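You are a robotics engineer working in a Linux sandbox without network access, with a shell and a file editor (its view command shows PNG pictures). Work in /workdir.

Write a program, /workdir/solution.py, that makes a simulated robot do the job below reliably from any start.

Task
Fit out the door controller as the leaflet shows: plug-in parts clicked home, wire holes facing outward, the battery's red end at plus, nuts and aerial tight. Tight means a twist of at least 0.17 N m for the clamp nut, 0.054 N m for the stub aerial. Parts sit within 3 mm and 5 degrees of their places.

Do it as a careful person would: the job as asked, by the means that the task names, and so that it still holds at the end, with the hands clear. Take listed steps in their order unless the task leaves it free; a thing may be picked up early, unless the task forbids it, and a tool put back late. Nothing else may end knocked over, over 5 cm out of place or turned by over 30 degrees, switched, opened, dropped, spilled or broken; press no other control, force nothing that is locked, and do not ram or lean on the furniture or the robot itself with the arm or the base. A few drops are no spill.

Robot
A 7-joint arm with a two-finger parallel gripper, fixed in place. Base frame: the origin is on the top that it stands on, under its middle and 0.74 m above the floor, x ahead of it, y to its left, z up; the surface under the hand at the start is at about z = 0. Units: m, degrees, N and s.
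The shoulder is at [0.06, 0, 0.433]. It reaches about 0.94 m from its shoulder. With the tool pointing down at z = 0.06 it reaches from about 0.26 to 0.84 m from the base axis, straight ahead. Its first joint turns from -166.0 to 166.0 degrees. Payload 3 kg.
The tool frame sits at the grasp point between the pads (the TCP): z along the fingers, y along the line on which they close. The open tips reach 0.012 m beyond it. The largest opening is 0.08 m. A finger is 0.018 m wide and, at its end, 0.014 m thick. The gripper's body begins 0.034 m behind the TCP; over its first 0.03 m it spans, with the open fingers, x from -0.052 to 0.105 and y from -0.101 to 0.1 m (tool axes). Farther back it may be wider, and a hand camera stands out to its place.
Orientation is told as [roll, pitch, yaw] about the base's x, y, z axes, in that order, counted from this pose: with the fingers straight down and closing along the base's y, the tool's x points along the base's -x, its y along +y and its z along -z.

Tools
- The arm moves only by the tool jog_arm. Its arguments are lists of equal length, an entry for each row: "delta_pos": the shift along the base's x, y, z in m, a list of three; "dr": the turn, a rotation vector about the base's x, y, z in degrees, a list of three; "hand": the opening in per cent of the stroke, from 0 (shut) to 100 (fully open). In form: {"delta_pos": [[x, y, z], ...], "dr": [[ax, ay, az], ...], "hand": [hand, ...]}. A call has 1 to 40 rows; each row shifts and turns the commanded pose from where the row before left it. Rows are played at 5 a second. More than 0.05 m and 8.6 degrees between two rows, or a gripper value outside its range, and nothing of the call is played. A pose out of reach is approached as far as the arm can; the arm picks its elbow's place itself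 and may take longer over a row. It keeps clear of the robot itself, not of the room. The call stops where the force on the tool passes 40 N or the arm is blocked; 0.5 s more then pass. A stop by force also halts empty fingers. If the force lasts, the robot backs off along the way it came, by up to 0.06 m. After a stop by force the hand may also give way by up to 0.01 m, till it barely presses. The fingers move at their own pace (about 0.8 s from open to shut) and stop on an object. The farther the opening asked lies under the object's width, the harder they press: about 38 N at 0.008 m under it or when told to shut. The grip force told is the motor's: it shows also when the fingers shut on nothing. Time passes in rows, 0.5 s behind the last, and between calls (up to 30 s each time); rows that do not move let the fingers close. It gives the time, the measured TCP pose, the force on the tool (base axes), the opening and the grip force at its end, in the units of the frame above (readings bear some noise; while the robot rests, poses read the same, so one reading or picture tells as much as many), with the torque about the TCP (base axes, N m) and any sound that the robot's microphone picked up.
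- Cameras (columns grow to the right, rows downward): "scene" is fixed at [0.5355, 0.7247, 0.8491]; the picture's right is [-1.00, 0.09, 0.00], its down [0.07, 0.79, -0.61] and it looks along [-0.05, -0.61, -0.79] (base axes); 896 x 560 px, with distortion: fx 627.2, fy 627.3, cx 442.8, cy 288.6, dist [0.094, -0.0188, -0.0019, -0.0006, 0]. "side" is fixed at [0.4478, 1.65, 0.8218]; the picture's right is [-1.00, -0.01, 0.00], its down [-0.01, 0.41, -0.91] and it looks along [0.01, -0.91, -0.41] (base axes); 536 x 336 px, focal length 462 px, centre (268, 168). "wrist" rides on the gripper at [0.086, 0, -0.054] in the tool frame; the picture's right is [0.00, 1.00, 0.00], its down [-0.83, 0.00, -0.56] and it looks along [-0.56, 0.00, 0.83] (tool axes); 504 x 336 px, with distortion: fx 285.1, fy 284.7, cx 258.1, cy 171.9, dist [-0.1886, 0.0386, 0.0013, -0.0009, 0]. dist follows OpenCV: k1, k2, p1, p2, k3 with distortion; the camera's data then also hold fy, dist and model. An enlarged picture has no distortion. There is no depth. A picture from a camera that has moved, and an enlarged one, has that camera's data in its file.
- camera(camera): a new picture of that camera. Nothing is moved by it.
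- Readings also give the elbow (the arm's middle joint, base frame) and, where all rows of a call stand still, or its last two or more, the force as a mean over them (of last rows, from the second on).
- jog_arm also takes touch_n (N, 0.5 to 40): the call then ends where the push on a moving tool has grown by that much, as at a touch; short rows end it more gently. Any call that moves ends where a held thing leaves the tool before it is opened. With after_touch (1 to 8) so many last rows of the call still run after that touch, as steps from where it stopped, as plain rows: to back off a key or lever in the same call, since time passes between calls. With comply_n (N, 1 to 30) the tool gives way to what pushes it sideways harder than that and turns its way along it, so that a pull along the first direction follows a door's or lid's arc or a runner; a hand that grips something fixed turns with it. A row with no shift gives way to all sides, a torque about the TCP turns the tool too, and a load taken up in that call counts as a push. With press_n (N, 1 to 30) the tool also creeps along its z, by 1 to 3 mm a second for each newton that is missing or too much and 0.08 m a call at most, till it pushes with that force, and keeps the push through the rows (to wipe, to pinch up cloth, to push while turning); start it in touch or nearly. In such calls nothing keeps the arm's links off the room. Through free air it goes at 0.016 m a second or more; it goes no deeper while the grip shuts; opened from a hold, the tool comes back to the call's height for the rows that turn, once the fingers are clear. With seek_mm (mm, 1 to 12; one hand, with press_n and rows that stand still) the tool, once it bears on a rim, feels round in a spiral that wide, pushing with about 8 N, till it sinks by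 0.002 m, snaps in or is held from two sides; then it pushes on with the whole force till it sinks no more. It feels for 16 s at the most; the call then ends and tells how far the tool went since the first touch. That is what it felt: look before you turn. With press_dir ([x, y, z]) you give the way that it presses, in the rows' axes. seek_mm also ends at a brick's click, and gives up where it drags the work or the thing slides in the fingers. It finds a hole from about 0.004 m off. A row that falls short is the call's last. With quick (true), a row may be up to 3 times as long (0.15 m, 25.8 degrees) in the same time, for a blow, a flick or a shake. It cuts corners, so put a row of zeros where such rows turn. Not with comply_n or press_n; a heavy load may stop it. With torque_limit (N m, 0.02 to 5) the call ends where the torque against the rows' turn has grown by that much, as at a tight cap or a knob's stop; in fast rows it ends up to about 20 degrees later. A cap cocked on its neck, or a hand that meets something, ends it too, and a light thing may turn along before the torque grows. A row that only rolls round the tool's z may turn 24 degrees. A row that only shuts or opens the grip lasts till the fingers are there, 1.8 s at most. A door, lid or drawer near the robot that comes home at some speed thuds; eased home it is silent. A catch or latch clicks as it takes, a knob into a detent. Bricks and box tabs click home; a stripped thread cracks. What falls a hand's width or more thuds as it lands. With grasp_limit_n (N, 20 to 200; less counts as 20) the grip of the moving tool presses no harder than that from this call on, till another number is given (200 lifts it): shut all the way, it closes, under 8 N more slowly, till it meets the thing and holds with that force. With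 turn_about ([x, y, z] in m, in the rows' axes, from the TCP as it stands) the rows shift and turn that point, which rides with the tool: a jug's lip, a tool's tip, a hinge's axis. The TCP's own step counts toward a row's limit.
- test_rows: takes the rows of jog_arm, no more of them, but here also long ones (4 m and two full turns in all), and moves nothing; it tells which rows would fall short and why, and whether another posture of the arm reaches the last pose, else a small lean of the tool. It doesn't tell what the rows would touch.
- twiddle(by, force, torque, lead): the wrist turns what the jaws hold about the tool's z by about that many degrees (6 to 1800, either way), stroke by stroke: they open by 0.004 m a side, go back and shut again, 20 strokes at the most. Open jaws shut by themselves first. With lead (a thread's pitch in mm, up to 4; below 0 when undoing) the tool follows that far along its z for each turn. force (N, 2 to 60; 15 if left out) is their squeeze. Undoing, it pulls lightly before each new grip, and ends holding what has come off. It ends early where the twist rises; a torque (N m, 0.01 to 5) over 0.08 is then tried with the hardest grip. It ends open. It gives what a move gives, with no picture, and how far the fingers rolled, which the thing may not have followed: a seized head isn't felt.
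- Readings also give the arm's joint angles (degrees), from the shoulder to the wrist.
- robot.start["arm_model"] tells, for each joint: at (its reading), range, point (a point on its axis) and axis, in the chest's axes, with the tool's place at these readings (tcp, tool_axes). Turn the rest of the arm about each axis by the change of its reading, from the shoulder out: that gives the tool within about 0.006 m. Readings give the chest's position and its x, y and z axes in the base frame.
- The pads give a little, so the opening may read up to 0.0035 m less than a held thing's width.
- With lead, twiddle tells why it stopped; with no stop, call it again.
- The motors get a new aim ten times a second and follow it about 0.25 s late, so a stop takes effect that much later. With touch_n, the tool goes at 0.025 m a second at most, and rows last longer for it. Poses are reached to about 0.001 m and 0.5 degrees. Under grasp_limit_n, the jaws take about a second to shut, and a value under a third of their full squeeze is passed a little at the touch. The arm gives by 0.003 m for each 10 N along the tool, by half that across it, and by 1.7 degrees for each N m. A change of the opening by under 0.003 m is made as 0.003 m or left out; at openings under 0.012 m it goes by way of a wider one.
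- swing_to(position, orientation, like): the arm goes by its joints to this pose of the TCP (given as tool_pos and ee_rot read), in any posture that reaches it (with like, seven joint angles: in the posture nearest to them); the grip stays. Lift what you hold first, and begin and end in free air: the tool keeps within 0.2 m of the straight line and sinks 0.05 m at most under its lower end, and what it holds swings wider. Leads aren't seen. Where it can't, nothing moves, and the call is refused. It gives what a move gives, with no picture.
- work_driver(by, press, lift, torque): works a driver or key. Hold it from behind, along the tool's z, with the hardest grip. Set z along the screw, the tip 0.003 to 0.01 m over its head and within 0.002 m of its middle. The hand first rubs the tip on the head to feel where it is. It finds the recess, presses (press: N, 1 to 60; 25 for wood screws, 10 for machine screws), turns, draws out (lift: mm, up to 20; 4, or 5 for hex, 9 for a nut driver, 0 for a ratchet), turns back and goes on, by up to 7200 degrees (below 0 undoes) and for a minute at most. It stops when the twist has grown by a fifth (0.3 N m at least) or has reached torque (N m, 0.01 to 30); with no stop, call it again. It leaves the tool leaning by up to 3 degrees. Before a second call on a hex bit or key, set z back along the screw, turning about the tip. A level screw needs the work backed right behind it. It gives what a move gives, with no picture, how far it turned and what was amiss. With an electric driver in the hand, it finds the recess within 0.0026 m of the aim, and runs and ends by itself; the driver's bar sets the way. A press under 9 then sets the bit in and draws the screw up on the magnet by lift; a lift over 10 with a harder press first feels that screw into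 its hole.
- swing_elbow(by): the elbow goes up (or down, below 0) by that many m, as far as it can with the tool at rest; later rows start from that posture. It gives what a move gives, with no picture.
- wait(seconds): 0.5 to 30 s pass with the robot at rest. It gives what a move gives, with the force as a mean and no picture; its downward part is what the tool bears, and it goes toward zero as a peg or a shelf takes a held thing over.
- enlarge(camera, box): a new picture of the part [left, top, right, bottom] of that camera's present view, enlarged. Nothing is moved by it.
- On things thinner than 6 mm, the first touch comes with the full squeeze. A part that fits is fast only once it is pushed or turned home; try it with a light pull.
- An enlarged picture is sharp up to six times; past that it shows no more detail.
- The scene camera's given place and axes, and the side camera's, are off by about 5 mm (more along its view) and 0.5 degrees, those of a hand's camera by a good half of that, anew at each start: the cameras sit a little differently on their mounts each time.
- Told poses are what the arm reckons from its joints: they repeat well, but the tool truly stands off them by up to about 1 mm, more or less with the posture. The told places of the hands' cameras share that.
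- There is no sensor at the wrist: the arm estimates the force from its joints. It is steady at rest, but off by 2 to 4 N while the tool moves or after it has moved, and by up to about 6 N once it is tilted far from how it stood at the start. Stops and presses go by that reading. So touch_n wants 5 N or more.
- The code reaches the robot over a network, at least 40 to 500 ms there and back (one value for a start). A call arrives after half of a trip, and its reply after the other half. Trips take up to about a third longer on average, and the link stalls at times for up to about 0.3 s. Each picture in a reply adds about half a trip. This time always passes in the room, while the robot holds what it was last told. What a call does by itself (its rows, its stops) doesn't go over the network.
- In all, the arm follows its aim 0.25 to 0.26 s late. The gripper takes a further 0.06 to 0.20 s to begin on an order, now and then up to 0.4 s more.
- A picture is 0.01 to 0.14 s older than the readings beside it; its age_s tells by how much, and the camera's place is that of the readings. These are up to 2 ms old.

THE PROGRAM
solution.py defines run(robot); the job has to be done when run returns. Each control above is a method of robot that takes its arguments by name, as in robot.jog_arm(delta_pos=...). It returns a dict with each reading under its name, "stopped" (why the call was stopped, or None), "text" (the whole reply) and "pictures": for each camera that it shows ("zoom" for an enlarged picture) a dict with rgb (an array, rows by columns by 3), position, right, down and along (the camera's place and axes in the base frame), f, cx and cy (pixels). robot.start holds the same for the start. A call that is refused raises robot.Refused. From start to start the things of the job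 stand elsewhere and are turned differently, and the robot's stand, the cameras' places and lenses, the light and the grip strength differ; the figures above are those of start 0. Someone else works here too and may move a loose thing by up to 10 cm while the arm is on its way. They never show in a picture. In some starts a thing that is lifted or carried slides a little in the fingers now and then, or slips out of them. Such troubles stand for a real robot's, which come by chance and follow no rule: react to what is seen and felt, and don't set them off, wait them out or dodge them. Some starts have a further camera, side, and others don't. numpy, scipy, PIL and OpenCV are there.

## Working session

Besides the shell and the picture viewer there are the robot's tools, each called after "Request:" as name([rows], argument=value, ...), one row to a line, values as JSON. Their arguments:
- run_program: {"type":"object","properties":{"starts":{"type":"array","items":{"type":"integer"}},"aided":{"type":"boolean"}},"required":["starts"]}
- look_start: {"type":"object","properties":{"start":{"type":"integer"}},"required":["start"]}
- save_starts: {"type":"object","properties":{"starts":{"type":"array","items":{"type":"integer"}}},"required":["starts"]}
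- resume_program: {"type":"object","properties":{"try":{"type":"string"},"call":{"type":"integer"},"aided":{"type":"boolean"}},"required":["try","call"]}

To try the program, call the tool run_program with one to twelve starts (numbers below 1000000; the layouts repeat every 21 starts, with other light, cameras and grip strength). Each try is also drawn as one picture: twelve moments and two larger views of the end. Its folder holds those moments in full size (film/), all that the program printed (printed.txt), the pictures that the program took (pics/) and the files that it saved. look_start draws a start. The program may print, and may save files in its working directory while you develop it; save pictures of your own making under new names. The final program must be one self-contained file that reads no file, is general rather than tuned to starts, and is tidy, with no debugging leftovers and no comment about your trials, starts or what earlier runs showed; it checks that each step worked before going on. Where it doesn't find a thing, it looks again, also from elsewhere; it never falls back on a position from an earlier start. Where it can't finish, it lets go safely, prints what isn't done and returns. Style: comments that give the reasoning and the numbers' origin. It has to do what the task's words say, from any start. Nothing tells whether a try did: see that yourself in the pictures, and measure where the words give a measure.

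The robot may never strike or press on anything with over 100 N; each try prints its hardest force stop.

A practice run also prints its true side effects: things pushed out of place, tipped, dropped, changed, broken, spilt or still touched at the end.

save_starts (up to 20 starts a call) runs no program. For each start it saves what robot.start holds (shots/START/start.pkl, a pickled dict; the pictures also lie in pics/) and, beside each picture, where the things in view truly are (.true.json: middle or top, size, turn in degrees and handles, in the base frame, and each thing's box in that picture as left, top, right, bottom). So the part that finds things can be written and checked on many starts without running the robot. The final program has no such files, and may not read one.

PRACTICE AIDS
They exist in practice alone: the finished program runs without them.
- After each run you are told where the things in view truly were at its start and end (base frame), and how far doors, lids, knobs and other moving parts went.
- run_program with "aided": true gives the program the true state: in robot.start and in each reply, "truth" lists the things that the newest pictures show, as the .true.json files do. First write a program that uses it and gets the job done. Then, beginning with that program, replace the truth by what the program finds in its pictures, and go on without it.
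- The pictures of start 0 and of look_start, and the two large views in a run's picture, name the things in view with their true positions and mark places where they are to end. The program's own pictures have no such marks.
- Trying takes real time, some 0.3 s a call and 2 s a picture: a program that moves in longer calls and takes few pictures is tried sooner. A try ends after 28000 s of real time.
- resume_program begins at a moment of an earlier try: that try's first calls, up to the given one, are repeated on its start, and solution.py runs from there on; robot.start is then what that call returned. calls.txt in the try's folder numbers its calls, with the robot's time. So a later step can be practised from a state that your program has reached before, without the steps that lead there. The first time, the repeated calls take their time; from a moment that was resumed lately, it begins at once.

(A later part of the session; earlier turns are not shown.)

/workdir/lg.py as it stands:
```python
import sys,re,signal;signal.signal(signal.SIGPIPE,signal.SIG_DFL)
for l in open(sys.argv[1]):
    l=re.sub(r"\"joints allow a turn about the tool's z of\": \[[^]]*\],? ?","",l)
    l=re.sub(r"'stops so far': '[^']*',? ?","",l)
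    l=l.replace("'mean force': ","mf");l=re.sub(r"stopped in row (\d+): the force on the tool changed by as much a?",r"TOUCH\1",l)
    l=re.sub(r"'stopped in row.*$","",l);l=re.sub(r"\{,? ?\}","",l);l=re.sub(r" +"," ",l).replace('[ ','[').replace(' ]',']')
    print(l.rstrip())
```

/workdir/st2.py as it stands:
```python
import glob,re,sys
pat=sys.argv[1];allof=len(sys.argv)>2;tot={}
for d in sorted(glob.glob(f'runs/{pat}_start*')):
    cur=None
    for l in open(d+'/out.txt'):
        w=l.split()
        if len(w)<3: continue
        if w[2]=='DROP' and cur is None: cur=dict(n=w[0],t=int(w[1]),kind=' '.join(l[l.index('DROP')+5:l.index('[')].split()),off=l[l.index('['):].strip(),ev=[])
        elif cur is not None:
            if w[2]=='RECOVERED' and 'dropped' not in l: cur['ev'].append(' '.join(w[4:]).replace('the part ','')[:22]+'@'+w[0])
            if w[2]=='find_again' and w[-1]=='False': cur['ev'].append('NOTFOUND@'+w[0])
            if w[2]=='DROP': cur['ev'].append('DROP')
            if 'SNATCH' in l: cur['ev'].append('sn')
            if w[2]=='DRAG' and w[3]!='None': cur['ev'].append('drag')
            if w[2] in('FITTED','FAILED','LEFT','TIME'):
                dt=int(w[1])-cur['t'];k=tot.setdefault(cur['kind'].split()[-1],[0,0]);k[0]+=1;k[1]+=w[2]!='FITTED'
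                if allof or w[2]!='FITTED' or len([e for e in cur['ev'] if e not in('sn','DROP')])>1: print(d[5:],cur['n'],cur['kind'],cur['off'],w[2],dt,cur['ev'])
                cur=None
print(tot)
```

Request:
run_program(starts=[0,2,6,7,8,12,16,18], aided=true)

```text
start 0: the program ran to its end; ended at 1252 s after 736 calls; force stops 3, the hardest at 43 N; side effects: none; picture: runs/026_start0/film.png
truly, at the start (base frame, m): standby battery middle [0.283, -0.078, 0.036], turned -135.0 degrees; battery clamp middle [0.186, 0.16, 0.005], turned 2.0 degrees; orange terminal plug middle [0.669, 0.226, 0.016], turned -78.0 degrees; green terminal plug middle [0.69, 0.351, 0.016], turned -113.0 degrees; blue terminal plug middle [0.765, 0.323, 0.012], turned 133.0 degrees; grey terminal plug middle [0.627, 0.291, 0.016], turned -68.0 degrees; lock relay middle [0.797, 0.263, 0.019], turned -110.0 degrees; lock relay middle [0.798, 0.122, 0.011], turned 14.0 degrees; purple plug-in fuse middle [0.484, 0.356, 0.003], turned -9.0 degrees; red plug-in fuse middle [0.551, 0.323, 0.007], turned -24.0 degrees; speech card middle [0.65, 0.114, 0.024], turned -135.0 degrees; radio module middle [0.231, -0.163, 0.018], turned 27.0 degrees; clamp nut middle [0.277, -0.185, 0.016], turned -47.0 degrees; clamp nut middle [0.249, -0.245, 0.016], turned 133.0 degrees; stub aerial middle [0.304, -0.233, 0.041], turned -135.0 degrees; controller chassis middle [0.449, 0.046, 0.046], turned -135.0 degrees
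truly, at the end (base frame, m): standby battery middle [0.385, -0.017, 0.04], turned -135.0 degrees; battery clamp middle [0.386, -0.017, 0.069], turned -136.0 degrees; orange terminal plug middle [0.669, 0.226, 0.016], turned -78.0 degrees; green terminal plug middle [0.69, 0.351, 0.016], turned -113.0 degrees; blue terminal plug middle [0.765, 0.323, 0.012], turned 133.0 degrees; grey terminal plug middle [0.627, 0.291, 0.016], turned -68.0 degrees; lock relay middle [0.797, 0.263, 0.019], turned -110.0 degrees; lock relay middle [0.798, 0.122, 0.011], turned 14.0 degrees; purple plug-in fuse middle [0.484, 0.356, 0.003], turned -9.0 degrees; red plug-in fuse middle [0.55, 0.323, 0.007], turned -25.0 degrees; speech card middle [0.65, 0.114, 0.024], turned -135.0 degrees; radio module middle [0.231, -0.163, 0.018], turned 27.0 degrees; clamp nut middle [0.36, -0.042, 0.087], turned 172.0 degrees; clamp nut middle [0.395, 0.03, 0.023], turned -64.0 degrees; stub aerial middle [0.304, -0.233, 0.041], turned -135.0 degrees; controller chassis middle [0.449, 0.046, 0.046], turned -135.0 degrees

start 2: the program ran to its end; ended at 935 s after 559 calls; force stops 0; side effects: none; picture: runs/026_start2/film.png
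truly, at the start (base frame, m): standby battery middle [0.145, -0.255, 0.036], turned -180.0 degrees; battery clamp middle [-0.029, -0.437, 0.013], turned 120.0 degrees; orange terminal plug middle [0.61, -0.29, 0.02], turned 180.0 degrees; green terminal plug middle [0.758, -0.203, 0.014], turned 78.0 degrees; blue terminal plug middle [0.691, -0.317, 0.016], turned -108.0 degrees; grey terminal plug middle [0.627, -0.249, 0.017], turned -7.0 degrees; lock relay middle [0.736, -0.268, 0.019], turned -36.0 degrees; lock relay middle [0.648, -0.327, 0.019], turned -177.0 degrees; purple plug-in fuse middle [0.545, -0.419, 0.011], turned -114.0 degrees; red plug-in fuse middle [0.839, -0.29, 0.003], turned -11.0 degrees; speech card middle [0.54, -0.379, 0.024], turned -180.0 degrees; radio module middle [0.095, -0.449, 0.015], turned -95.0 degrees; clamp nut middle [0.014, -0.272, 0.016], turned 148.0 degrees; stub aerial middle [0.05, -0.38, 0.041], turned -180.0 degrees; controller chassis middle [0.35, -0.285, 0.046], turned -180.0 degrees; controller kit board middle [0.35, -0.305, 0.009], turned -180.0 degrees
truly, at the end (base frame, m): standby battery middle [0.26, -0.285, 0.04], turned -180.0 degrees; battery clamp middle [0.259, -0.285, 0.069], turned 0.0 degrees; orange terminal plug middle [0.61, -0.29, 0.02], turned 180.0 degrees; green terminal plug middle [0.759, -0.204, 0.013], turned 80.0 degrees; blue terminal plug middle [0.691, -0.317, 0.016], turned -108.0 degrees; grey terminal plug middle [0.627, -0.25, 0.017], turned -7.0 degrees; lock relay middle [0.736, -0.268, 0.019], turned -36.0 degrees; lock relay middle [0.648, -0.327, 0.019], turned -177.0 degrees; purple plug-in fuse middle [0.545, -0.419, 0.011], turned -114.0 degrees; red plug-in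 fuse middle [0.839, -0.29, 0.003], turned -11.0 degrees; speech card middle [0.54, -0.379, 0.024], turned 180.0 degrees; radio module middle [0.095, -0.449, 0.015], turned -93.0 degrees; clamp nut middle [0.224, -0.285, 0.087], turned -68.0 degrees; clamp nut middle [0.294, -0.285, 0.087], turned 48.0 degrees; stub aerial middle [0.05, -0.38, 0.041], turned -180.0 degrees; controller chassis middle [0.349, -0.285, 0.046], turned -180.0 degrees

start 6: the program ran to its end; ended at 1439 s after 786 calls; force stops 0; side effects: none; picture: runs/026_start6/film.png
truly, at the start (base frame, m): standby battery middle [0.255, -0.155, 0.036], turned -90.0 degrees; battery clamp middle [0.373, -0.365, 0.011], turned -147.0 degrees; orange terminal plug middle [0.269, 0.355, 0.016], turned -149.0 degrees; green terminal plug middle [0.163, 0.467, 0.008], turned 177.0 degrees; blue terminal plug middle [0.327, 0.411, 0.016], turned -45.0 degrees; grey terminal plug middle [0.173, 0.335, 0.016], turned 129.0 degrees; lock relay middle [0.448, 0.473, 0.011], turned -49.0 degrees; lock relay middle [0.285, 0.496, 0.011], turned -27.0 degrees; purple plug-in fuse middle [0.431, 0.201, 0.011], turned 91.0 degrees; red plug-in fuse middle [0.214, 0.493, 0.003], turned -15.0 degrees; speech card middle [0.379, 0.24, 0.024], turned -90.0 degrees; radio module middle [0.171, -0.246, 0.018], turned 136.0 degrees; clamp nut middle [0.244, -0.279, 0.016], turned 60.0 degrees; clamp nut middle [0.299, -0.363, 0.011], turned 17.0 degrees; stub aerial middle [0.38, -0.25, 0.041], turned -90.0 degrees
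truly, at the end (base frame, m): standby battery middle [0.285, -0.041, 0.04], turned -90.0 degrees; battery clamp middle [0.286, -0.039, 0.069], turned 90.0 degrees; orange terminal plug middle [0.269, 0.355, 0.016], turned -149.0 degrees; green terminal plug middle [0.163, 0.467, 0.008], turned 177.0 degrees; blue terminal plug middle [0.327, 0.411, 0.016], turned -45.0 degrees; grey terminal plug middle [0.173, 0.335, 0.016], turned 129.0 degrees; lock relay middle [0.448, 0.473, 0.011], turned -49.0 degrees; lock relay middle [0.285, 0.496, 0.011], turned -27.0 degrees; purple plug-in fuse middle [0.431, 0.201, 0.011], turned 91.0 degrees; red plug-in fuse middle [0.214, 0.493, 0.003], turned -15.0 degrees; speech card middle [0.379, 0.24, 0.024], turned -90.0 degrees; radio module middle [0.171, -0.246, 0.018], turned 136.0 degrees; clamp nut middle [0.285, -0.075, 0.087], turned 60.0 degrees; clamp nut middle [0.285, -0.005, 0.087], turned -141.0 degrees; stub aerial middle [0.38, -0.25, 0.041], turned -90.0 degrees; controller chassis middle [0.285, 0.05, 0.046], turned -90.0 degrees

start 7: the program ran to its end; ended at 992 s after 676 calls; force stops 0; side effects: none; picture: runs/026_start7/film.png
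truly, at the start (base frame, m): standby battery middle [0.071, -0.29, 0.036], turned -135.0 degrees; battery clamp middle [-0.032, -0.343, 0.013], turned -135.0 degrees; orange terminal plug middle [0.428, 0.051, 0.016], turned -115.0 degrees; green terminal plug middle [0.375, 0.258, 0.008], turned 131.0 degrees; blue terminal plug middle [0.457, 0.083, 0.016], turned -37.0 degrees; grey terminal plug middle [0.39, 0.093, 0.018], turned 124.0 degrees; lock relay middle [0.641, 0.103, 0.011], turned -95.0 degrees; lock relay middle [0.391, -0.22, 0.019], turned -24.0 degrees; purple plug-in fuse middle [0.458, -0.189, 0.003], turned -136.0 degrees; red plug-in fuse middle [0.26, -0.327, 0.011], turned -165.0 degrees; speech card middle [0.438, -0.098, 0.024], turned -135.0 degrees; radio module middle [0.216, -0.39, 0.018], turned 180.0 degrees; clamp nut middle [0.049, -0.424, 0.016], turned 117.0 degrees; clamp nut middle [-0.114, -0.441, 0.008], turned 73.0 degrees; stub aerial middle [0.092, -0.445, 0.041], turned -135.0 degrees; controller leaflet middle [0.471, -0.345, 0.133], turned -134.0 degrees
truly, at the end (base frame, m): standby battery middle [0.174, -0.229, 0.04], turned -135.0 degrees; battery clamp middle [0.174, -0.23, 0.069], turned -135.0 degrees; orange terminal plug middle [0.428, 0.051, 0.016], turned -114.0 degrees; green terminal plug middle [0.375, 0.258, 0.008], turned 131.0 degrees; blue terminal plug middle [0.457, 0.083, 0.016], turned -37.0 degrees; grey terminal plug middle [0.39, 0.093, 0.018], turned 124.0 degrees; lock relay middle [0.641, 0.103, 0.011], turned -95.0 degrees; lock relay middle [0.391, -0.22, 0.019], turned -24.0 degrees; purple plug-in fuse middle [0.458, -0.189, 0.003], turned -136.0 degrees; red plug-in fuse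 middle [0.26, -0.327, 0.011], turned -165.0 degrees; speech card middle [0.438, -0.098, 0.024], turned -135.0 degrees; radio module middle [0.216, -0.39, 0.018], turned 180.0 degrees; clamp nut middle [0.149, -0.255, 0.088], turned 161.0 degrees; clamp nut middle [0.18, -0.184, 0.02], turned -132.0 degrees; stub aerial middle [0.092, -0.445, 0.041], turned -135.0 degrees; controller chassis middle [0.237, -0.166, 0.046], turned -135.0 degrees

start 8: the program ran to its end; ended at 1315 s after 795 calls; force stops 0; side effects: none; picture: runs/026_start8/film.png
truly, at the start (base frame, m): standby battery middle [0.195, -0.205, 0.036], turned 180.0 degrees; battery clamp middle [0.001, -0.305, 0.013], turned -47.0 degrees; orange terminal plug middle [0.7, -0.245, 0.016], turned 176.0 degrees; green terminal plug middle [0.78, -0.175, 0.016], turned 106.0 degrees; blue terminal plug middle [0.809, -0.274, 0.014], turned 70.0 degrees; grey terminal plug middle [0.66, -0.18, 0.02], turned 180.0 degrees; lock relay middle [0.704, -0.168, 0.019], turned 96.0 degrees; lock relay middle [0.556, -0.365, 0.019], turned 73.0 degrees; purple plug-in fuse middle [0.679, -0.333, 0.019], turned 76.0 degrees; red plug-in fuse middle [0.77, -0.134, 0.011], turned -62.0 degrees; speech card middle [0.59, -0.329, 0.024], turned 180.0 degrees; radio module middle [0.254, -0.025, 0.01], turned 137.0 degrees; clamp nut middle [0.11, -0.24, 0.016], turned 180.0 degrees; clamp nut middle [-0.012, -0.191, 0.011], turned -71.0 degrees; stub aerial middle [0.1, -0.33, 0.041], turned 180.0 degrees; controller chassis middle [0.4, -0.235, 0.046], turned 180.0 degrees
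truly, at the end (base frame, m): standby battery middle [0.309, -0.235, 0.04], turned 180.0 degrees; battery clamp middle [0.311, -0.235, 0.069], turned 0.0 degrees; orange terminal plug middle [0.7, -0.245, 0.016], turned 177.0 degrees; green terminal plug middle [0.78, -0.175, 0.016], turned 106.0 degrees; blue terminal plug middle [0.81, -0.275, 0.013], turned 70.0 degrees; grey terminal plug middle [0.66, -0.18, 0.02], turned 180.0 degrees; lock relay middle [0.704, -0.168, 0.019], turned 96.0 degrees; lock relay middle [0.556, -0.365, 0.019], turned 73.0 degrees; purple plug-in fuse middle [0.679, -0.333, 0.019], turned 76.0 degrees; red plug-in fuse middle [0.77, -0.134, 0.011], turned -62.0 degrees; speech card middle [0.59, -0.329, 0.024], turned 180.0 degrees; radio module middle [0.254, -0.025, 0.01], turned 137.0 degrees; clamp nut middle [0.275, -0.235, 0.087], turned -88.0 degrees; clamp nut middle [0.345, -0.235, 0.088], turned -67.0 degrees; stub aerial middle [0.1, -0.33, 0.041], turned 180.0 degrees; controller chassis middle [0.4, -0.235, 0.046], turned 180.0 degrees

start 12: the program ran to its end; ended at 1450 s after 785 calls; force stops 0; side effects: none; picture: runs/026_start12/film.png
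truly, at the start (base frame, m): standby battery middle [0.283, -0.007, 0.036], turned -135.0 degrees; battery clamp middle [0.246, -0.198, 0.013], turned 11.0 degrees; orange terminal plug middle [0.665, 0.332, 0.016], turned -50.0 degrees; green terminal plug middle [0.665, 0.43, 0.018], turned 121.0 degrees; blue terminal plug middle [0.756, 0.368, 0.016], turned -179.0 degrees; grey terminal plug middle [0.594, 0.34, 0.02], turned -135.0 degrees; lock relay middle [0.713, 0.5, 0.011], turned -51.0 degrees; lock relay middle [0.735, 0.172, 0.016], turned 50.0 degrees; purple plug-in fuse middle [0.699, 0.143, 0.007], turned 45.0 degrees; red plug-in fuse middle [0.759, 0.209, 0.011], turned 156.0 degrees; speech card middle [0.65, 0.185, 0.024], turned -135.0 degrees; radio module middle [0.488, -0.044, 0.018], turned -123.0 degrees; clamp nut middle [0.248, -0.092, 0.016], turned -135.0 degrees; clamp nut middle [0.198, -0.27, 0.008], turned 109.0 degrees; stub aerial middle [0.304, -0.163, 0.041], turned -135.0 degrees; controller chassis middle [0.449, 0.117, 0.046], turned -135.0 degrees
truly, at the end (base frame, m): standby battery middle [0.385, 0.054, 0.04], turned -135.0 degrees; battery clamp middle [0.385, 0.053, 0.069], turned 44.0 degrees; orange terminal plug middle [0.665, 0.332, 0.016], turned -49.0 degrees; green terminal plug middle [0.665, 0.431, 0.017], turned 121.0 degrees; blue terminal plug middle [0.756, 0.368, 0.016], turned -179.0 degrees; grey terminal plug middle [0.594, 0.34, 0.02], turned -135.0 degrees; lock relay middle [0.713, 0.5, 0.011], turned -51.0 degrees; lock relay middle [0.735, 0.172, 0.016], turned 48.0 degrees; purple plug-in fuse middle [0.699, 0.143, 0.007], turned 45.0 degrees; red plug-in fuse middle [0.759, 0.209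, 0.011], turned 156.0 degrees; speech card middle [0.65, 0.185, 0.024], turned -135.0 degrees; radio module middle [0.488, -0.044, 0.018], turned -123.0 degrees; clamp nut middle [0.41, 0.078, 0.087], turned -50.0 degrees; clamp nut middle [0.36, 0.029, 0.087], turned 177.0 degrees; stub aerial middle [0.304, -0.163, 0.041], turned -135.0 degrees; controller chassis middle [0.449, 0.117, 0.046], turned -135.0 degrees

start 16: the program ran to its end; ended at 929 s after 506 calls; force stops 0; side effects: none; picture: runs/026_start16/film.png
truly, at the start (base frame, m): standby battery middle [0.255, -0.155, 0.036], turned -90.0 degrees; battery clamp middle [0.39, -0.336, 0.013], turned 133.0 degrees; orange terminal plug middle [0.311, 0.302, 0.016], turned 71.0 degrees; green terminal plug middle [0.262, 0.39, 0.016], turned -149.0 degrees; blue terminal plug middle [0.315, 0.429, 0.016], turned 142.0 degrees; grey terminal plug middle [0.111, 0.294, 0.008], turned -1.0 degrees; lock relay middle [0.401, 0.439, 0.019], turned 9.0 degrees; lock relay middle [0.152, 0.457, 0.011], turned 4.0 degrees; purple plug-in fuse middle [0.431, 0.28, 0.011], turned -70.0 degrees; red plug-in fuse middle [0.26, 0.495, 0.003], turned 36.0 degrees; speech card middle [0.379, 0.24, 0.024], turned -90.0 degrees; radio module middle [0.415, -0.086, 0.018], turned -48.0 degrees; clamp nut middle [0.23, -0.28, 0.016], turned -121.0 degrees; clamp nut middle [0.279, -0.317, 0.016], turned 70.0 degrees; stub aerial middle [0.38, -0.25, 0.041], turned -90.0 degrees
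truly, at the end (base frame, m): standby battery middle [0.286, -0.039, 0.04], turned -90.0 degrees; battery clamp middle [0.286, -0.039, 0.069], turned 90.0 degrees; orange terminal plug middle [0.311, 0.302, 0.016], turned 70.0 degrees; green terminal plug middle [0.262, 0.39, 0.016], turned -149.0 degrees; blue terminal plug middle [0.315, 0.429, 0.016], turned 142.0 degrees; grey terminal plug middle [0.111, 0.294, 0.008], turned -1.0 degrees; lock relay middle [0.401, 0.439, 0.019], turned 9.0 degrees; lock relay middle [0.152, 0.457, 0.011], turned 4.0 degrees; purple plug-in fuse middle [0.431, 0.28, 0.011], turned -70.0 degrees; red plug-in fuse middle [0.26, 0.495, 0.003], turned 36.0 degrees; speech card middle [0.379, 0.24, 0.024], turned -90.0 degrees; radio module middle [0.415, -0.086, 0.018], turned -48.0 degrees; clamp nut middle [0.285, -0.075, 0.087], turned 12.0 degrees; clamp nut middle [0.285, -0.005, 0.088], turned -168.0 degrees; stub aerial middle [0.38, -0.25, 0.041], turned -90.0 degrees; controller kit board middle [0.305, 0.05, 0.009], turned -90.0 degrees

start 18: the program ran to its end; ended at 1190 s after 720 calls; force stops 0; side effects: none; picture: runs/026_start18/film.png
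truly, at the start (base frame, m): standby battery middle [0.255, -0.455, 0.036], turned -90.0 degrees; battery clamp middle [0.22, -0.565, 0.013], turned -90.0 degrees; orange terminal plug middle [0.336, -0.003, 0.016], turned -127.0 degrees; green terminal plug middle [0.255, 0.154, 0.015], turned 131.0 degrees; blue terminal plug middle [0.395, 0.193, 0.008], turned 118.0 degrees; grey terminal plug middle [0.219, 0.048, 0.016], turned 31.0 degrees; lock relay middle [0.34, 0.148, 0.019], turned -49.0 degrees; lock relay middle [0.316, 0.231, 0.011], turned 18.0 degrees; purple plug-in fuse middle [0.31, 0.034, 0.011], turned 8.0 degrees; red plug-in fuse middle [0.417, -0.168, 0.011], turned 44.0 degrees; speech card middle [0.379, -0.06, 0.024], turned -90.0 degrees; radio module middle [0.438, -0.612, 0.018], turned -71.0 degrees; clamp nut middle [0.29, -0.54, 0.016], turned -90.0 degrees; clamp nut middle [0.32, -0.648, 0.016], turned -41.0 degrees; stub aerial middle [0.38, -0.55, 0.041], turned -90.0 degrees; controller chassis middle [0.285, -0.25, 0.046], turned -90.0 degrees
truly, at the end (base frame, m): standby battery middle [0.284, -0.341, 0.04], turned -90.0 degrees; battery clamp middle [0.285, -0.341, 0.069], turned 90.0 degrees; orange terminal plug middle [0.336, -0.003, 0.016], turned -127.0 degrees; green terminal plug middle [0.255, 0.155, 0.015], turned 129.0 degrees; blue terminal plug middle [0.395, 0.193, 0.008], turned 118.0 degrees; grey terminal plug middle [0.219, 0.048, 0.016], turned 31.0 degrees; lock relay middle [0.34, 0.148, 0.019], turned -49.0 degrees; lock relay middle [0.316, 0.231, 0.011], turned 18.0 degrees; purple plug-in fuse middle [0.31, 0.034, 0.011], turned 8.0 degrees; red plug-in fuse middle [0.417, -0.168, 0.011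], turned 44.0 degrees; speech card middle [0.379, -0.06, 0.024], turned -90.0 degrees; radio module middle [0.438, -0.612, 0.018], turned -71.0 degrees; clamp nut middle [0.285, -0.305, 0.087], turned 12.0 degrees; clamp nut middle [0.285, -0.375, 0.087], turned 124.0 degrees; stub aerial middle [0.38, -0.55, 0.041], turned -90.0 degrees; controller chassis middle [0.285, -0.25, 0.046], turned -90.0 degrees
```

```bash
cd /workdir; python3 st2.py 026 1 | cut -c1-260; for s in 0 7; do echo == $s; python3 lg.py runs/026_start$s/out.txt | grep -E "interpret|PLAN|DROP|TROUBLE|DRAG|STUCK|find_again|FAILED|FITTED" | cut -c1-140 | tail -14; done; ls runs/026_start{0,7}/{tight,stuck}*
```

```text
026_start0 226 battery clamp [-74.  66.   0.] FITTED 266 ['drag', 'drag', 'drag', 'drag', 'drag', 'sn']
026_start0 393 clamp nut [-19.  -3.  -0.] FAILED 170 ['there is no way to tak@412', 'there is no way to tak@498', 'there is no way to tak@515']
026_start0 533 clamp nut [68. 27. -0.] FITTED 356 ['sn', 'DROP']
026_start12 230 battery clamp [-33.  36.   0.] FITTED 75 []
026_start12 288 clamp nut [-59. -62.  -0.] FITTED 499 ['DROP', 'sn']
026_start12 581 clamp nut [-121. -222.   -0.] FITTED 368 ['DROP']
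026_start16 217 battery clamp [-38.  -4.   0.] FITTED 57 []
026_start16 292 clamp nut [  21. -135.   -0.] FITTED 201 ['DROP']
026_start16 426 clamp nut [ -33. -123.   -0.] FITTED 169 ['DROP']
026_start18 272 battery clamp [4. 4. 0.] FITTED 178 ['has slid too far betwe@350', 'is not where it was@358']
026_start18 418 clamp nut [-79.   7.  -0.] FITTED 207 ['DROP']
026_start18 640 clamp nut [-2. -2. -0.] FITTED 159 []
026_start2 205 battery clamp [ -2. -27.  -0.] FITTED 147 []
026_start2 326 clamp nut [33. -3. -0.] FITTED 265 ['DROP']
026_start2 488 clamp nut [-164.   10.   -0.] FITTED 136 ['DROP']
026_start6 310 battery clamp [ 4.  5. -0.] FITTED 177 []
026_start6 466 clamp nut [  22. -224.   -0.] FITTED 298 ['DROP']
026_start6 637 clamp nut [ 0. 27. -0.] FITTED 261 ['DROP', 'has slid too far betwe@751']
026_start7 227 battery clamp [86. 66. -0.] FITTED 105 ['slipped out of the fin@254']
026_start7 318 clamp nut [ 2. 49. -0.] FAILED 248 ['DROP', 'NOTFOUND@530']
026_start7 548 clamp nut [-30. -53.  -0.] FITTED 207 ['is not where it was@567', 'DROP']
026_start8 251 battery clamp [-209.  -47.   -0.] FITTED 141 []
026_start8 418 clamp nut [-6. -3. -0.] FITTED 371 ['is not where it was@500', 'DROP']
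026_start8 655 clamp nut [-11.  15.   0.] FITTED 244 ['sn', 'DROP']
{'clamp': [8, 0], 'nut': [16, 2]}
== 0
572 958 PLAN clamp nut up [0. 0. -1.] width 23.2 31 at [0. 5.3 -2.2] lean 50 (-35, 'stage [389. 256.] up [0. 1. -0.09]') 5.0
602 1005 interpret d141 clamp nut 2 score 246 lead 93 [0.76 0.55] [390.1 251. 10.5] up [0.15 0.98 0.1] 1.0
602 1005 PLAN clamp nut up [0.15 0.98 0.1] width 23.2 31 at [0. 6.5 18.] lean -29 (50, 'stage [389. 249.] up [0. 0.09 1.]') 2.1
631 1049 interpret d147 clamp nut 2 score 324 lead 96 [0.78 0.73] [389.3 250. 5.6] up [0.02 0.02 1.] 0.7
631 1049 PLAN clamp nut up [0.02 0.02 1.] width 23.2 31 at [0. 0. 17.8] lean -1 (0, 'SEAT') 5.1
655 1092 DROP clamp nut [-9. -11. -0.]
655 1092 TROUBLE in seat dropped
663 1104 interpret d154 clamp nut 2 score -315 lead 999 [0.18 -1.] [356.5 -43.3 81.9] up [0.47 0.16 0.87] 0.4
673 1114 interpret d156 clamp nut 2 score 266 lead 122 [0.71 0.8] [277.1 -160.2 19.5] up [-0.35 0.94 0.] 0.8
673 1114 find_again clamp nut True
673 1114 PLAN clamp nut up [-0.35 0.94 0.] width 23.2 31 at [0. 7.6 20.8] lean -30 (55, 'stage [389. 249.] up [0. 0.09 1.]') 1.5
704 1162 interpret d162 clamp nut 2 score 342 lead 92 [0.79 0.76] [388.6 248.7 5.8] up [-0.01 0.01 1.] 0.7
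704 1162 PLAN clamp nut up [-0.01 0.01 1.] width 23.2 31 at [0. 0. 17.8] lean 1 (0, 'SEAT') 5.7
736 1251 FITTED clamp nut cpu 334 real 2742
== 7
566 816 TROUBLE in look_again the part is not where it was
566 816 TROUBLE in take the part is not where it was
580 833 interpret d115 clamp nut 2 score 359 lead 83 [0.66 0.8] [77.8 -254.6 15.8] up [0. -0. 1.] 1.1
580 833 find_again clamp nut True
580 833 PLAN clamp nut up [0. -0. 1.] width 23.2 31 at [0. 0. 16.2] lean 0 (0, 'SEAT') 6.6
598 865 DROP clamp nut [-38. 34. 0.]
598 865 TROUBLE in seat dropped
608 877 interpret d122 clamp nut 2 score -333 lead 999 [0.12 -1.] [146.1 -255.2 75.2] up [-0.31 0.16 0.94] 0.5
618 886 interpret d124 clamp nut 2 score 298 lead 113 [0.74 0.65] [110.9 -221.2 19.1] up [-0.01 -0.01 1.] 1.1
618 886 find_again clamp nut True
618 886 PLAN clamp nut up [-0.01 -0.01 1.] width 23.2 31 at [0. -3.3 24.2] lean 49 (50, 'stage [-28. -401.] up [0. 0. 1.]') 2.2
642 923 interpret d130 clamp nut 2 score 350 lead 47 [0.86 0.85] [-27.6 -402.5 14.4] up [0.01 -0.01 1.] 0.8
642 923 PLAN clamp nut up [0.01 -0.01 1.] width 23.2 31 at [0. 0. 17.8] lean -1 (0, 'SEAT') 7.1
676 992 FITTED clamp nut cpu 252 real 2186
runs/026_start0/stuck411.pkz
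runs/026_start0/stuck497.pkz
runs/026_start0/stuck514.pkz
runs/026_start0/tight252.pkz
runs/026_start0/tight267.pkz
runs/026_start0/tight282.pkz
runs/026_start0/tight297.pkz
runs/026_start0/tight312.pkz
runs/026_start0/tight327.pkz
runs/026_start0/tight549.pkzls: cannot access 'runs/026_start7/tight*': No such file or directory
ls: cannot access 'runs/026_start7/stuck*': No such file or directory
```

```bash
cd /workdir; ls; cat mk.sh; wc -l src/*; ls runs | tail -20
```

```text
__pycache__
ba.py
bak
dbg.py
devlib.py
ds.py
dv.py
e1.py
e2.py
e3.py
e4.py
fake.py
fk.py
fk.sh
lg.py
mk.sh
mont.py
ortho.py
pics
runs
shots
snap.sh
solution.py
src
st1.py
st2.py
start0
sub.py
t1.py
t10.py
t11.py
t12.py
t13.py
t14.py
t15.py
t16.py
t17.py
t18.py
t19.py
t2.py
t20.py
t21.py
t22.py
t23.py
t24.py
t25.py
t26.py
t27.py
t28.py
t29.py
t3.py
t30.py
t31.py
t32.py
t33.py
t34.py
t35.py
t36.py
t37.py
t38.py
t39.py
t4.py
t40.py
t41.py
t42.py
t43.py
t44.py
t45.py
t46.py
t47.py
t48.py
t49.py
t5.py
t50.py
t51.py
t52.py
t53.py
t54.py
t55.py
t56.py
t57.py
t58.py
t59.py
t6.py
t60.py
t61.py
t62.py
t63.py
t64.py
t65.py
t66.py
t67.py
t68.py
t7.py
t8.py
t80.py
t81.py
t82.py
t83.py
t84.py
t85.py
t86.py
t87.py
t88.py
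t89.py
t9.py
t90.py
t91.py
tmp
truth.py
v
x_cloth.py
x_cloth2.py
x_drop.py
x_first.py
x_late.py
x_nut.py
x_sel.py
x_stock.py
#!/bin/bash
cat src/*.py "$@" > solution.py
   197 src/a_geometry.py
   151 src/b_models.py
   135 src/c_vision.py
   108 src/d_kinematics.py
   183 src/e_room.py
   192 src/f_arm.py
   122 src/g_board.py
   225 src/h_parts.py
   119 src/i_table.py
   295 src/j_bench.py
   318 src/k_plan.py
   498 src/m_job.py
  2543 total
024_start63
024_start70
025_start1
025_start11
025_start13
025_start14
025_start19
025_start3
025_start4
025_start5
025_start6
025_start9
026_start0
026_start12
026_start16
026_start18
026_start2
026_start6
026_start7
026_start8
```

```bash
cd /workdir; cat src/a_geometry.py src/c_vision.py
```

```text
import collections
import functools
import itertools

import cv2
import numpy as np
from scipy import ndimage
from scipy.sparse.csgraph import dijkstra
from scipy.spatial import ConvexHull, cKDTree
from scipy.spatial.transform import Rotation

MM = 0.001
X, Y, Z = np.eye(3)


# ---------------------------------------------------------------- poses (4 x 4, metres)

def turn(axis, degrees):
    return Rotation.from_rotvec(np.radians(degrees) * np.asarray(axis, float)).as_matrix()


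def pose(p=(0, 0, 0), R=None):
    T = np.eye(4)
    T[:3, 3] = p
    if R is not None:
        T[:3, :3] = R
    return T


def inv(T):
    return pose(-T[:3, :3].T @ T[:3, 3], T[:3, :3].T)


def apply(T, points):
    return np.asarray(points) @ T[:3, :3].T + T[:3, 3]


def place(T, points):
    """The same points under each of an array of poses."""
    return points @ np.swapaxes(T[..., :3, :3], -1, -2) + T[..., None, :3, 3]


def shifted(T, d):
    T = T.copy()
    T[..., :3, 3] += d
    return T


def nudged(T, step):
    """T shifted by step[:3] and turned about its own origin by the rotation vector step[3:]."""
    return pose(T[:3, 3] + step[:3], Rotation.from_rotvec(step[3:]).as_matrix() @ T[:3, :3])


def difference(A, B):
    """The step that nudges B into A."""
    return np.r_[A[:3, 3] - B[:3, 3], Rotation.from_matrix(A[:3, :3] @ B[:3, :3].T).as_rotvec()]


def apart(A, B):
    """Distance (m) and angle (degrees) between two poses."""
    d = difference(A, B)
    return np.linalg.norm(d[:3]), np.degrees(np.linalg.norm(d[3:]))


def unit(v):
    return v / np.maximum(np.linalg.norm(v, axis=-1, keepdims=True), 1e-12)


# ---------------------------------------------------------------- shapes made of convex pieces

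# Each paint's red, green and blue as the camera shows them from above, relative to the kit board's.
COLOURS = {'board': (1, 1, 1), 'mat': (0.53, 0.71, 0.63), 'pcb': (0.3, 0.55, 0.36), 'dark': (0.42, 0.43, 0.47),
           'black': (0.29, 0.29, 0.3), 'steel': (0.82, 0.85, 0.88), 'tin': (1.08, 1.1, 1.17), 'white': (1.2, 1.2, 1.23),
           'grey': (0.76, 0.78, 0.84), 'red': (0.97, 0.33, 0.35), 'purple': (0.57, 0.4, 0.8), 'blue': (0.37, 0.56, 1.05),
           'navy': (0.28, 0.36, 0.65), 'green': (0.42, 0.88, 0.54), 'orange': (1.19, 0.63, 0.34), 'yellow': (1.2, 1.0, 0.3),
           'brass': (0.93, 0.73, 0.25)}
PAINTS = list(COLOURS)
CORNERS = np.array(list(itertools.product((-1.0, 1.0), repeat=3)))


class Piece:
    """A convex solid of one paint, given by its corners in mm."""

    def __init__(self, corners, paint):
        self.paint = paint
        hull = ConvexHull(corners)
        _, first, face = np.unique(hull.equations.round(5) + 0.0, axis=0, return_index=True, return_inverse=True)
        face = face.ravel()
        self.corners = np.asarray(corners)[hull.vertices] * MM
        self.planes = hull.equations[first] * [1, 1, 1, MM]
        self.low, self.high = self.corners.min(0), self.corners.max(0)
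        pairs = [(i, k, j) for i, near in enumerate(hull.neighbors) for k, j in enumerate(near) if face[i] < face[j]]
        self.edges = np.array([hull.points[np.delete(hull.simplices[i], k)] for i, k, _ in pairs]) * MM
        self.sides = np.array([self.planes[[face[i], face[j]], :3] for i, _, j in pairs])
        self.triangles, self.normals = hull.points[hull.simplices] * MM, hull.equations[:, :3]

    def depth(self, points):
        """How far points lie inside (negative outside)."""
        return -(points @ self.planes[:, :3].T + self.planes[:, 3]).max(-1)

    def rim(self, spacing):
        """Points along all edges and across all faces, at most `spacing` apart."""
        points = [self.corners]
        for a, b, c in self.triangles:
            n = int(np.ceil(2 * max(np.linalg.norm([b - a, c - a, c - b], axis=1)) / spacing))
            u, v = np.triu_indices(n + 1)
            points.append(a + np.outer(u / n, b - a) + np.outer(1 - v / n, c - a))
        points = np.vstack(points)
        _, first = np.unique(np.round(points / (0.9 * spacing)), axis=0, return_index=True)
        return np.unique(np.vstack([self.corners, points[first]]), axis=0)


def box(x, y, size_x, size_y, z0, z1, paint, bevel=0.0):
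    half = np.array([size_x, size_y, z1 - z0]) / 2
    corners = [CORNERS * (half - bevel * (1 - axis)) for axis in np.eye(3)] if bevel else [CORNERS * half]
    return Piece(np.vstack(corners) + [x, y, (z0 + z1) / 2], paint)


def lathe(x, y, profile, paint, sides=20):
    """A round piece from (radius, height) pairs."""
    a = np.arange(sides) * 2 * np.pi / sides
    rings = [np.c_[x + r * np.cos(a), y + r * np.sin(a), np.full(sides, z)] for r, z in profile]
    return Piece(np.vstack(rings), paint)


class Shape:
    """Pieces with their edges cut into short strokes that a picture's edges can be matched to."""

    def __init__(self, pieces, stroke=2.0 * MM):
        self.pieces = pieces
        self.corners = np.vstack([p.corners for p in pieces])
        self.low, self.high = self.corners.min(0), self.corners.max(0)
        self.middle, self.size = (self.low + self.high) / 2, self.high - self.low
        self.radius = np.linalg.norm(self.corners - self.middle, axis=1).max()
        self.centres = np.array([(p.low + p.high) / 2 for p in pieces])
        self.radii = np.array([np.linalg.norm(p.high - p.low) / 2 for p in pieces])
        edges = np.vstack([p.edges for p in pieces])
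        length = np.linalg.norm(edges[:, 1] - edges[:, 0], axis=1)
        count = np.where(length < 0.5 * MM, 0, np.ceil(length / stroke)).astype(int)
        edge = np.repeat(np.arange(len(edges)), count)
        share = (np.concatenate([np.arange(n) for n in count]) + 0.5) / count[edge]
        span = edges[edge, 1] - edges[edge, 0]
        self.points = edges[edge, 0] + share[:, None] * span
        self.strokes = span / count[edge, None]
        self.sides = np.vstack([p.sides for p in pieces])[edge]
        # Between the facets of a round piece there is no edge to see, except on its outline.
        self.sharp = (self.sides[:, 0] * self.sides[:, 1]).sum(1) < 0.85

    def skin(self):
        """About 500 evenly spread points of the outer surface: places, normals, paints and the area of each."""
        rng = np.random.default_rng(0)
        triangles, normals = np.vstack([p.triangles for p in self.pieces]), np.vstack([p.normals for p in self.pieces])
        owner = np.concatenate([np.full(len(p.normals), k) for k, p in enumerate(self.pieces)])
        area = np.linalg.norm(np.cross(triangles[:, 1] - triangles[:, 0], triangles[:, 2] - triangles[:, 0]), axis=1) / 2
        i = np.searchsorted(np.cumsum(area), (np.arange(700) + 0.5) / 700 * area.sum())
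        points = np.einsum('nk,nkc->nc', rng.dirichlet([1, 1, 1], len(i)), triangles[i])
        outer = np.all([p.depth(points + 0.02 * MM * normals[i]) < 0 for p in self.pieces], 0)
        paints = np.array([PAINTS.index(p.paint) for p in self.pieces])[owner[i]]
        return points[outer], normals[i][outer], paints[outer], area.sum() / 700

    def hides(self, points, eye):
        """Which points have one of the pieces between them and the eye."""
        out = np.zeros(len(points), bool)
        ray, far = unit(eye - points), np.linalg.norm(eye - points, axis=1, keepdims=True)
        # Only rays that pass through the ball round a piece need the exact test.
        along = self.centres @ ray.T - (points * ray).sum(1)
        squared = (self.centres ** 2).sum(1)[:, None] - 2 * self.centres @ points.T + (points ** 2).sum(1)
        close = squared - np.maximum(along, 0) ** 2 < self.radii[:, None] ** 2
        for k in np.flatnonzero(close.any(1)):
            i, planes = np.flatnonzero(close[k] & ~out), self.pieces[k].planes
            rate = ray[i] @ planes[:, :3].T + 1e-12
            t = -(points[i] @ planes[:, :3].T + planes[:, 3] + 0.03 * MM) / rate
            out[i] = np.where(rate < 0, t, 0).max(1).clip(0) < np.minimum(np.where(rate > 0, t, 9), far[i]).min(1)
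        return out

    def unhidden(self, points, i, T, view, blockers):
        """Those of the indices i whose points, on this shape at T, the view shows."""
        i = i[view.shows(apply(T, points[i]))]
        for shape, U in ((self, T), *blockers, *view.blockers):
            i = i[~shape.hides(apply(inv(U) @ T, points[i]), apply(inv(U), view.eye))]
        return i

    def visible(self, T, view, blockers=()):
        """Indices of the strokes in sight."""
        facing = np.einsum('nkc,nc->nk', self.sides, unit(apply(inv(T), view.eye) - self.points)) > 0.02
        return self.unhidden(self.points, np.flatnonzero((facing[:, 0] != facing[:, 1]) | (facing[:, 0] & self.sharp)), T, view, blockers)


def pocket(x, y, inner_x, inner_y, wall, z0, z1, lead, paint):
    """Four walls round a hollow, their inner top edges cut back by `lead` to guide a part in."""
    section = [(0, z0), (wall, z0), (wall, z1), (lead, z1), (0, z1 - lead)]
    walls = []
    for s in (-1, 1):
        walls.append([(x + e * (inner_x / 2 + wall), y + s * (inner_y / 2 + d), z) for e in (-1, 1) for d, z in section])
        walls.append([(x + s * (inner_x / 2 + d), y + e * inner_y / 2, z) for e in (-1, 1) for d, z in section])
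    return [Piece(np.array(w, float), paint) for w in walls]


# ---------------------------------------------------------------- pictures and fitting shapes to them

class View:
    """An undistorted picture and the camera's pose (x right, y down, z along)."""

    def __init__(self, rgb, f, centre, T):
        self.rgb, self.f, self.centre, self.T = rgb, f, np.asarray(centre, float), T
        self.size = np.array(rgb.shape[1::-1])
        self.told, self.blockers, self._edges = T, [], None

    @property
    def eye(self):
        return self.T[:3, 3]

    def project(self, points):
        c = (np.asarray(points) - self.eye) @ self.T[:3, :3]
        return c[..., :2] / np.maximum(c[..., 2:], 1e-3) * self.f + self.centre

    def shows(self, points, border=2):
        uv = self.project(points)
        return ((uv >= border) & (uv <= self.size - 1 - border)).all(-1)

    def scale(self, point):
        """Pixels per metre at a point."""
        return self.f / max((point - self.eye) @ self.T[:3, 2], 0.02)

    def rays(self, uv):
        xy = (np.asarray(uv, float) - self.centre) / self.f
        return np.concatenate([xy, np.ones_like(xy[..., :1])], -1) @ self.T[:3, :3].T

    def on_level(self, uv, z):
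        ray = self.rays(uv)
        return self.eye + ray * (z - self.eye[2]) / ray[..., 2:]

    @property
    def edges(self):
        """Edge points to a fraction of a pixel: place, unit normal and a weight from 0 to 1."""
        if self._edges is None:
            smooth = cv2.GaussianBlur(self.rgb.astype(np.float32), (0, 0), 1.0)
            gx, gy = cv2.Sobel(smooth, -1, 1, 0, scale=0.125), cv2.Sobel(smooth, -1, 0, 1, scale=0.125)
            xx, yy, xy = (gx * gx).mean(2), (gy * gy).mean(2), (gx * gy).mean(2)
            strength = np.sqrt((xx + yy + np.hypot(xx - yy, 2 * xy)) / 2)
            # Grain sets the floor; soft shadows on bright ground stay under the part that grows with brightness.
            floor = 2.0 * np.percentile(strength[::3, ::3], 35) + 0.35 + 0.006 * smooth.mean(2)
            v, u = np.nonzero(strength[2:-2, 2:-2] > floor[2:-2, 2:-2])
            v, u = v + 2, u + 2
            angle = 0.5 * np.arctan2(2 * xy[v, u], xx[v, u] - yy[v, u])
            n = np.c_[np.cos(angle), np.sin(angle)]
            here = strength[v, u]
            ahead, behind, far_ahead, far_behind = (
                ndimage.map_coordinates(strength, [v + s * n[:, 1], u + s * n[:, 0]], order=1) for s in (1, -1, 3, -3))
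            # A shadow's slope is wide, an edge's narrow; and sharpening leaves faint echoes beside a strong edge.
            rise = here - np.minimum(far_ahead, far_behind)
            strongest = cv2.dilate(strength, np.ones((7, 7), np.uint8))[v, u]
            peak = (here > ahead) & (here >= behind) & (rise > 0.8 * floor[v, u]) & (here > 0.22 * strongest)
            offset = 0.5 * (ahead - behind) / np.maximum(2 * here - ahead - behind, 1e-6)
            place = np.c_[u, v] + offset[:, None] * n
            weight = 1 - 0.7 * floor[v, u] / np.maximum(rise, 1e-6)
            self._edges = place[peak], n[peak], weight[peak]
        return self._edges


def match(shape, T, view, index, sigma):
    """Shares the picture's edge points out among the strokes `index`, within about sigma (m).

    Gives per stroke the edge length found and its mean offset (both in m), and the
    derivative of that offset by a nudge of T.
    """
    points, strokes = apply(T, shape.points[index]), shape.strokes[index] @ T[:3, :3].T
    uv = view.project(points)
    span = view.project(points + strokes / 2) - view.project(points - strokes / 2)
    length, along = np.linalg.norm(span, axis=1), unit(span)
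    normal = along[:, ::-1] * [-1, 1]
    scale = view.scale(points.mean(0))
    s = max(sigma * scale, 0.6)
    place, n, weight = view.edges
    near = np.flatnonzero(((place > uv.min(0) - 3 * s - 9) & (place < uv.max(0) + 3 * s + 9)).all(1))
    every = int(np.clip(s / 1.5, 1, 5))
    near = near[::every]
    place, n, weight = place[near], n[near], weight[near] * every
    # The direction is searched together with the place, as a doubled angle since an edge has no sense.
    reach = length.max() / 2 + 3 * s

    def key(p, m):
        return np.c_[p, 0.9 * reach * (m[:, 0] ** 2 - m[:, 1] ** 2), 1.8 * reach * m[:, 0] * m[:, 1]]

    _, j = cKDTree(key(uv, normal)).query(key(place, n), k=5, distance_upper_bound=1.2 * reach)
    i, slot = np.nonzero(j < len(uv))
    j = j[i, slot]
    d = place[i] - uv[j]
    across, beyond = (d * normal[j]).sum(1), np.maximum(np.abs((d * along[j]).sum(1)) - length[j] / 2, 0)
    skew = (n[i] * along[j]).sum(1) / (0.12 + 0.1 * min(sigma / MM, 1.5))
    fit = np.exp(-0.5 * ((across / s) ** 2 + (beyond / (0.5 * s)) ** 2 + skew ** 2))
    share = weight[i] * fit / (np.bincount(i, fit, len(place))[i] + 0.2)
    found = np.bincount(j, share, len(uv))
    offset = np.bincount(j, share * across, len(uv)) / np.maximum(found, 1e-9)
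    c = (points - view.eye) @ view.T[:3, :3]
    pull = np.c_[normal, -(normal * c[:, :2]).sum(1) / c[:, 2]] * (view.f / scale / c[:, 2:]) @ view.T[:3, :3].T
    return found / scale, offset / scale, np.c_[pull, np.cross(points - T[:3, 3], pull)], length / scale


def evidence(shape, T, view, index, sigma):
    """The normal equations that one view gives for a nudge of T (sigma in mm)."""
    if len(index) < 4:
        return np.zeros((6, 6)), np.zeros(6)
    found, offset, J, length = match(shape, T, view, index, sigma * MM)
    # Each 4 mm of edge counts as one measurement that is good to sigma.
    weighted = J.T * np.minimum(found, 1.5 * length) / (4 * MM) / (sigma * MM) ** 2
    return weighted @ J, weighted @ offset


def belief(shift, tilt, yaw):
    """The information matrix of a pose known to `shift` mm, `tilt` degrees out of level and `yaw` degrees."""
    return np.diag(np.r_[np.full(3, shift * MM), np.radians([tilt, tilt, yaw])] ** -2.0)


def refine(shape, T, views, sigmas, prior=None, blockers=()):
    """Moves the shape onto the edges in the views, from coarse to fine (sigmas in mm).

    prior is (pose, information matrix). Gives the pose and the information that the views hold on it.
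    """
    info, seen_at, sight = np.zeros((6, 6)), None, None
    lever = np.repeat([1, shape.radius], 3)
    for sigma in sigmas:
        if seen_at is None or np.abs(difference(T, seen_at) * lever).max() > 1.2 * MM:
            sight, seen_at = [shape.visible(T, view, blockers) for view in views], T
        sums = [evidence(shape, T, view, index, sigma) for view, index in zip(views, sight)]
        info, pull = sum(s[0] for s in sums), sum(s[1] for s in sums)
        A = info + np.diag(lever / (4 * sigma * MM)) ** 2
        if prior is not None:
            A, pull = A + prior[1], pull + prior[1] @ difference(prior[0], T)
        T = nudged(T, np.linalg.solve(A, pull))
    return T, info
```

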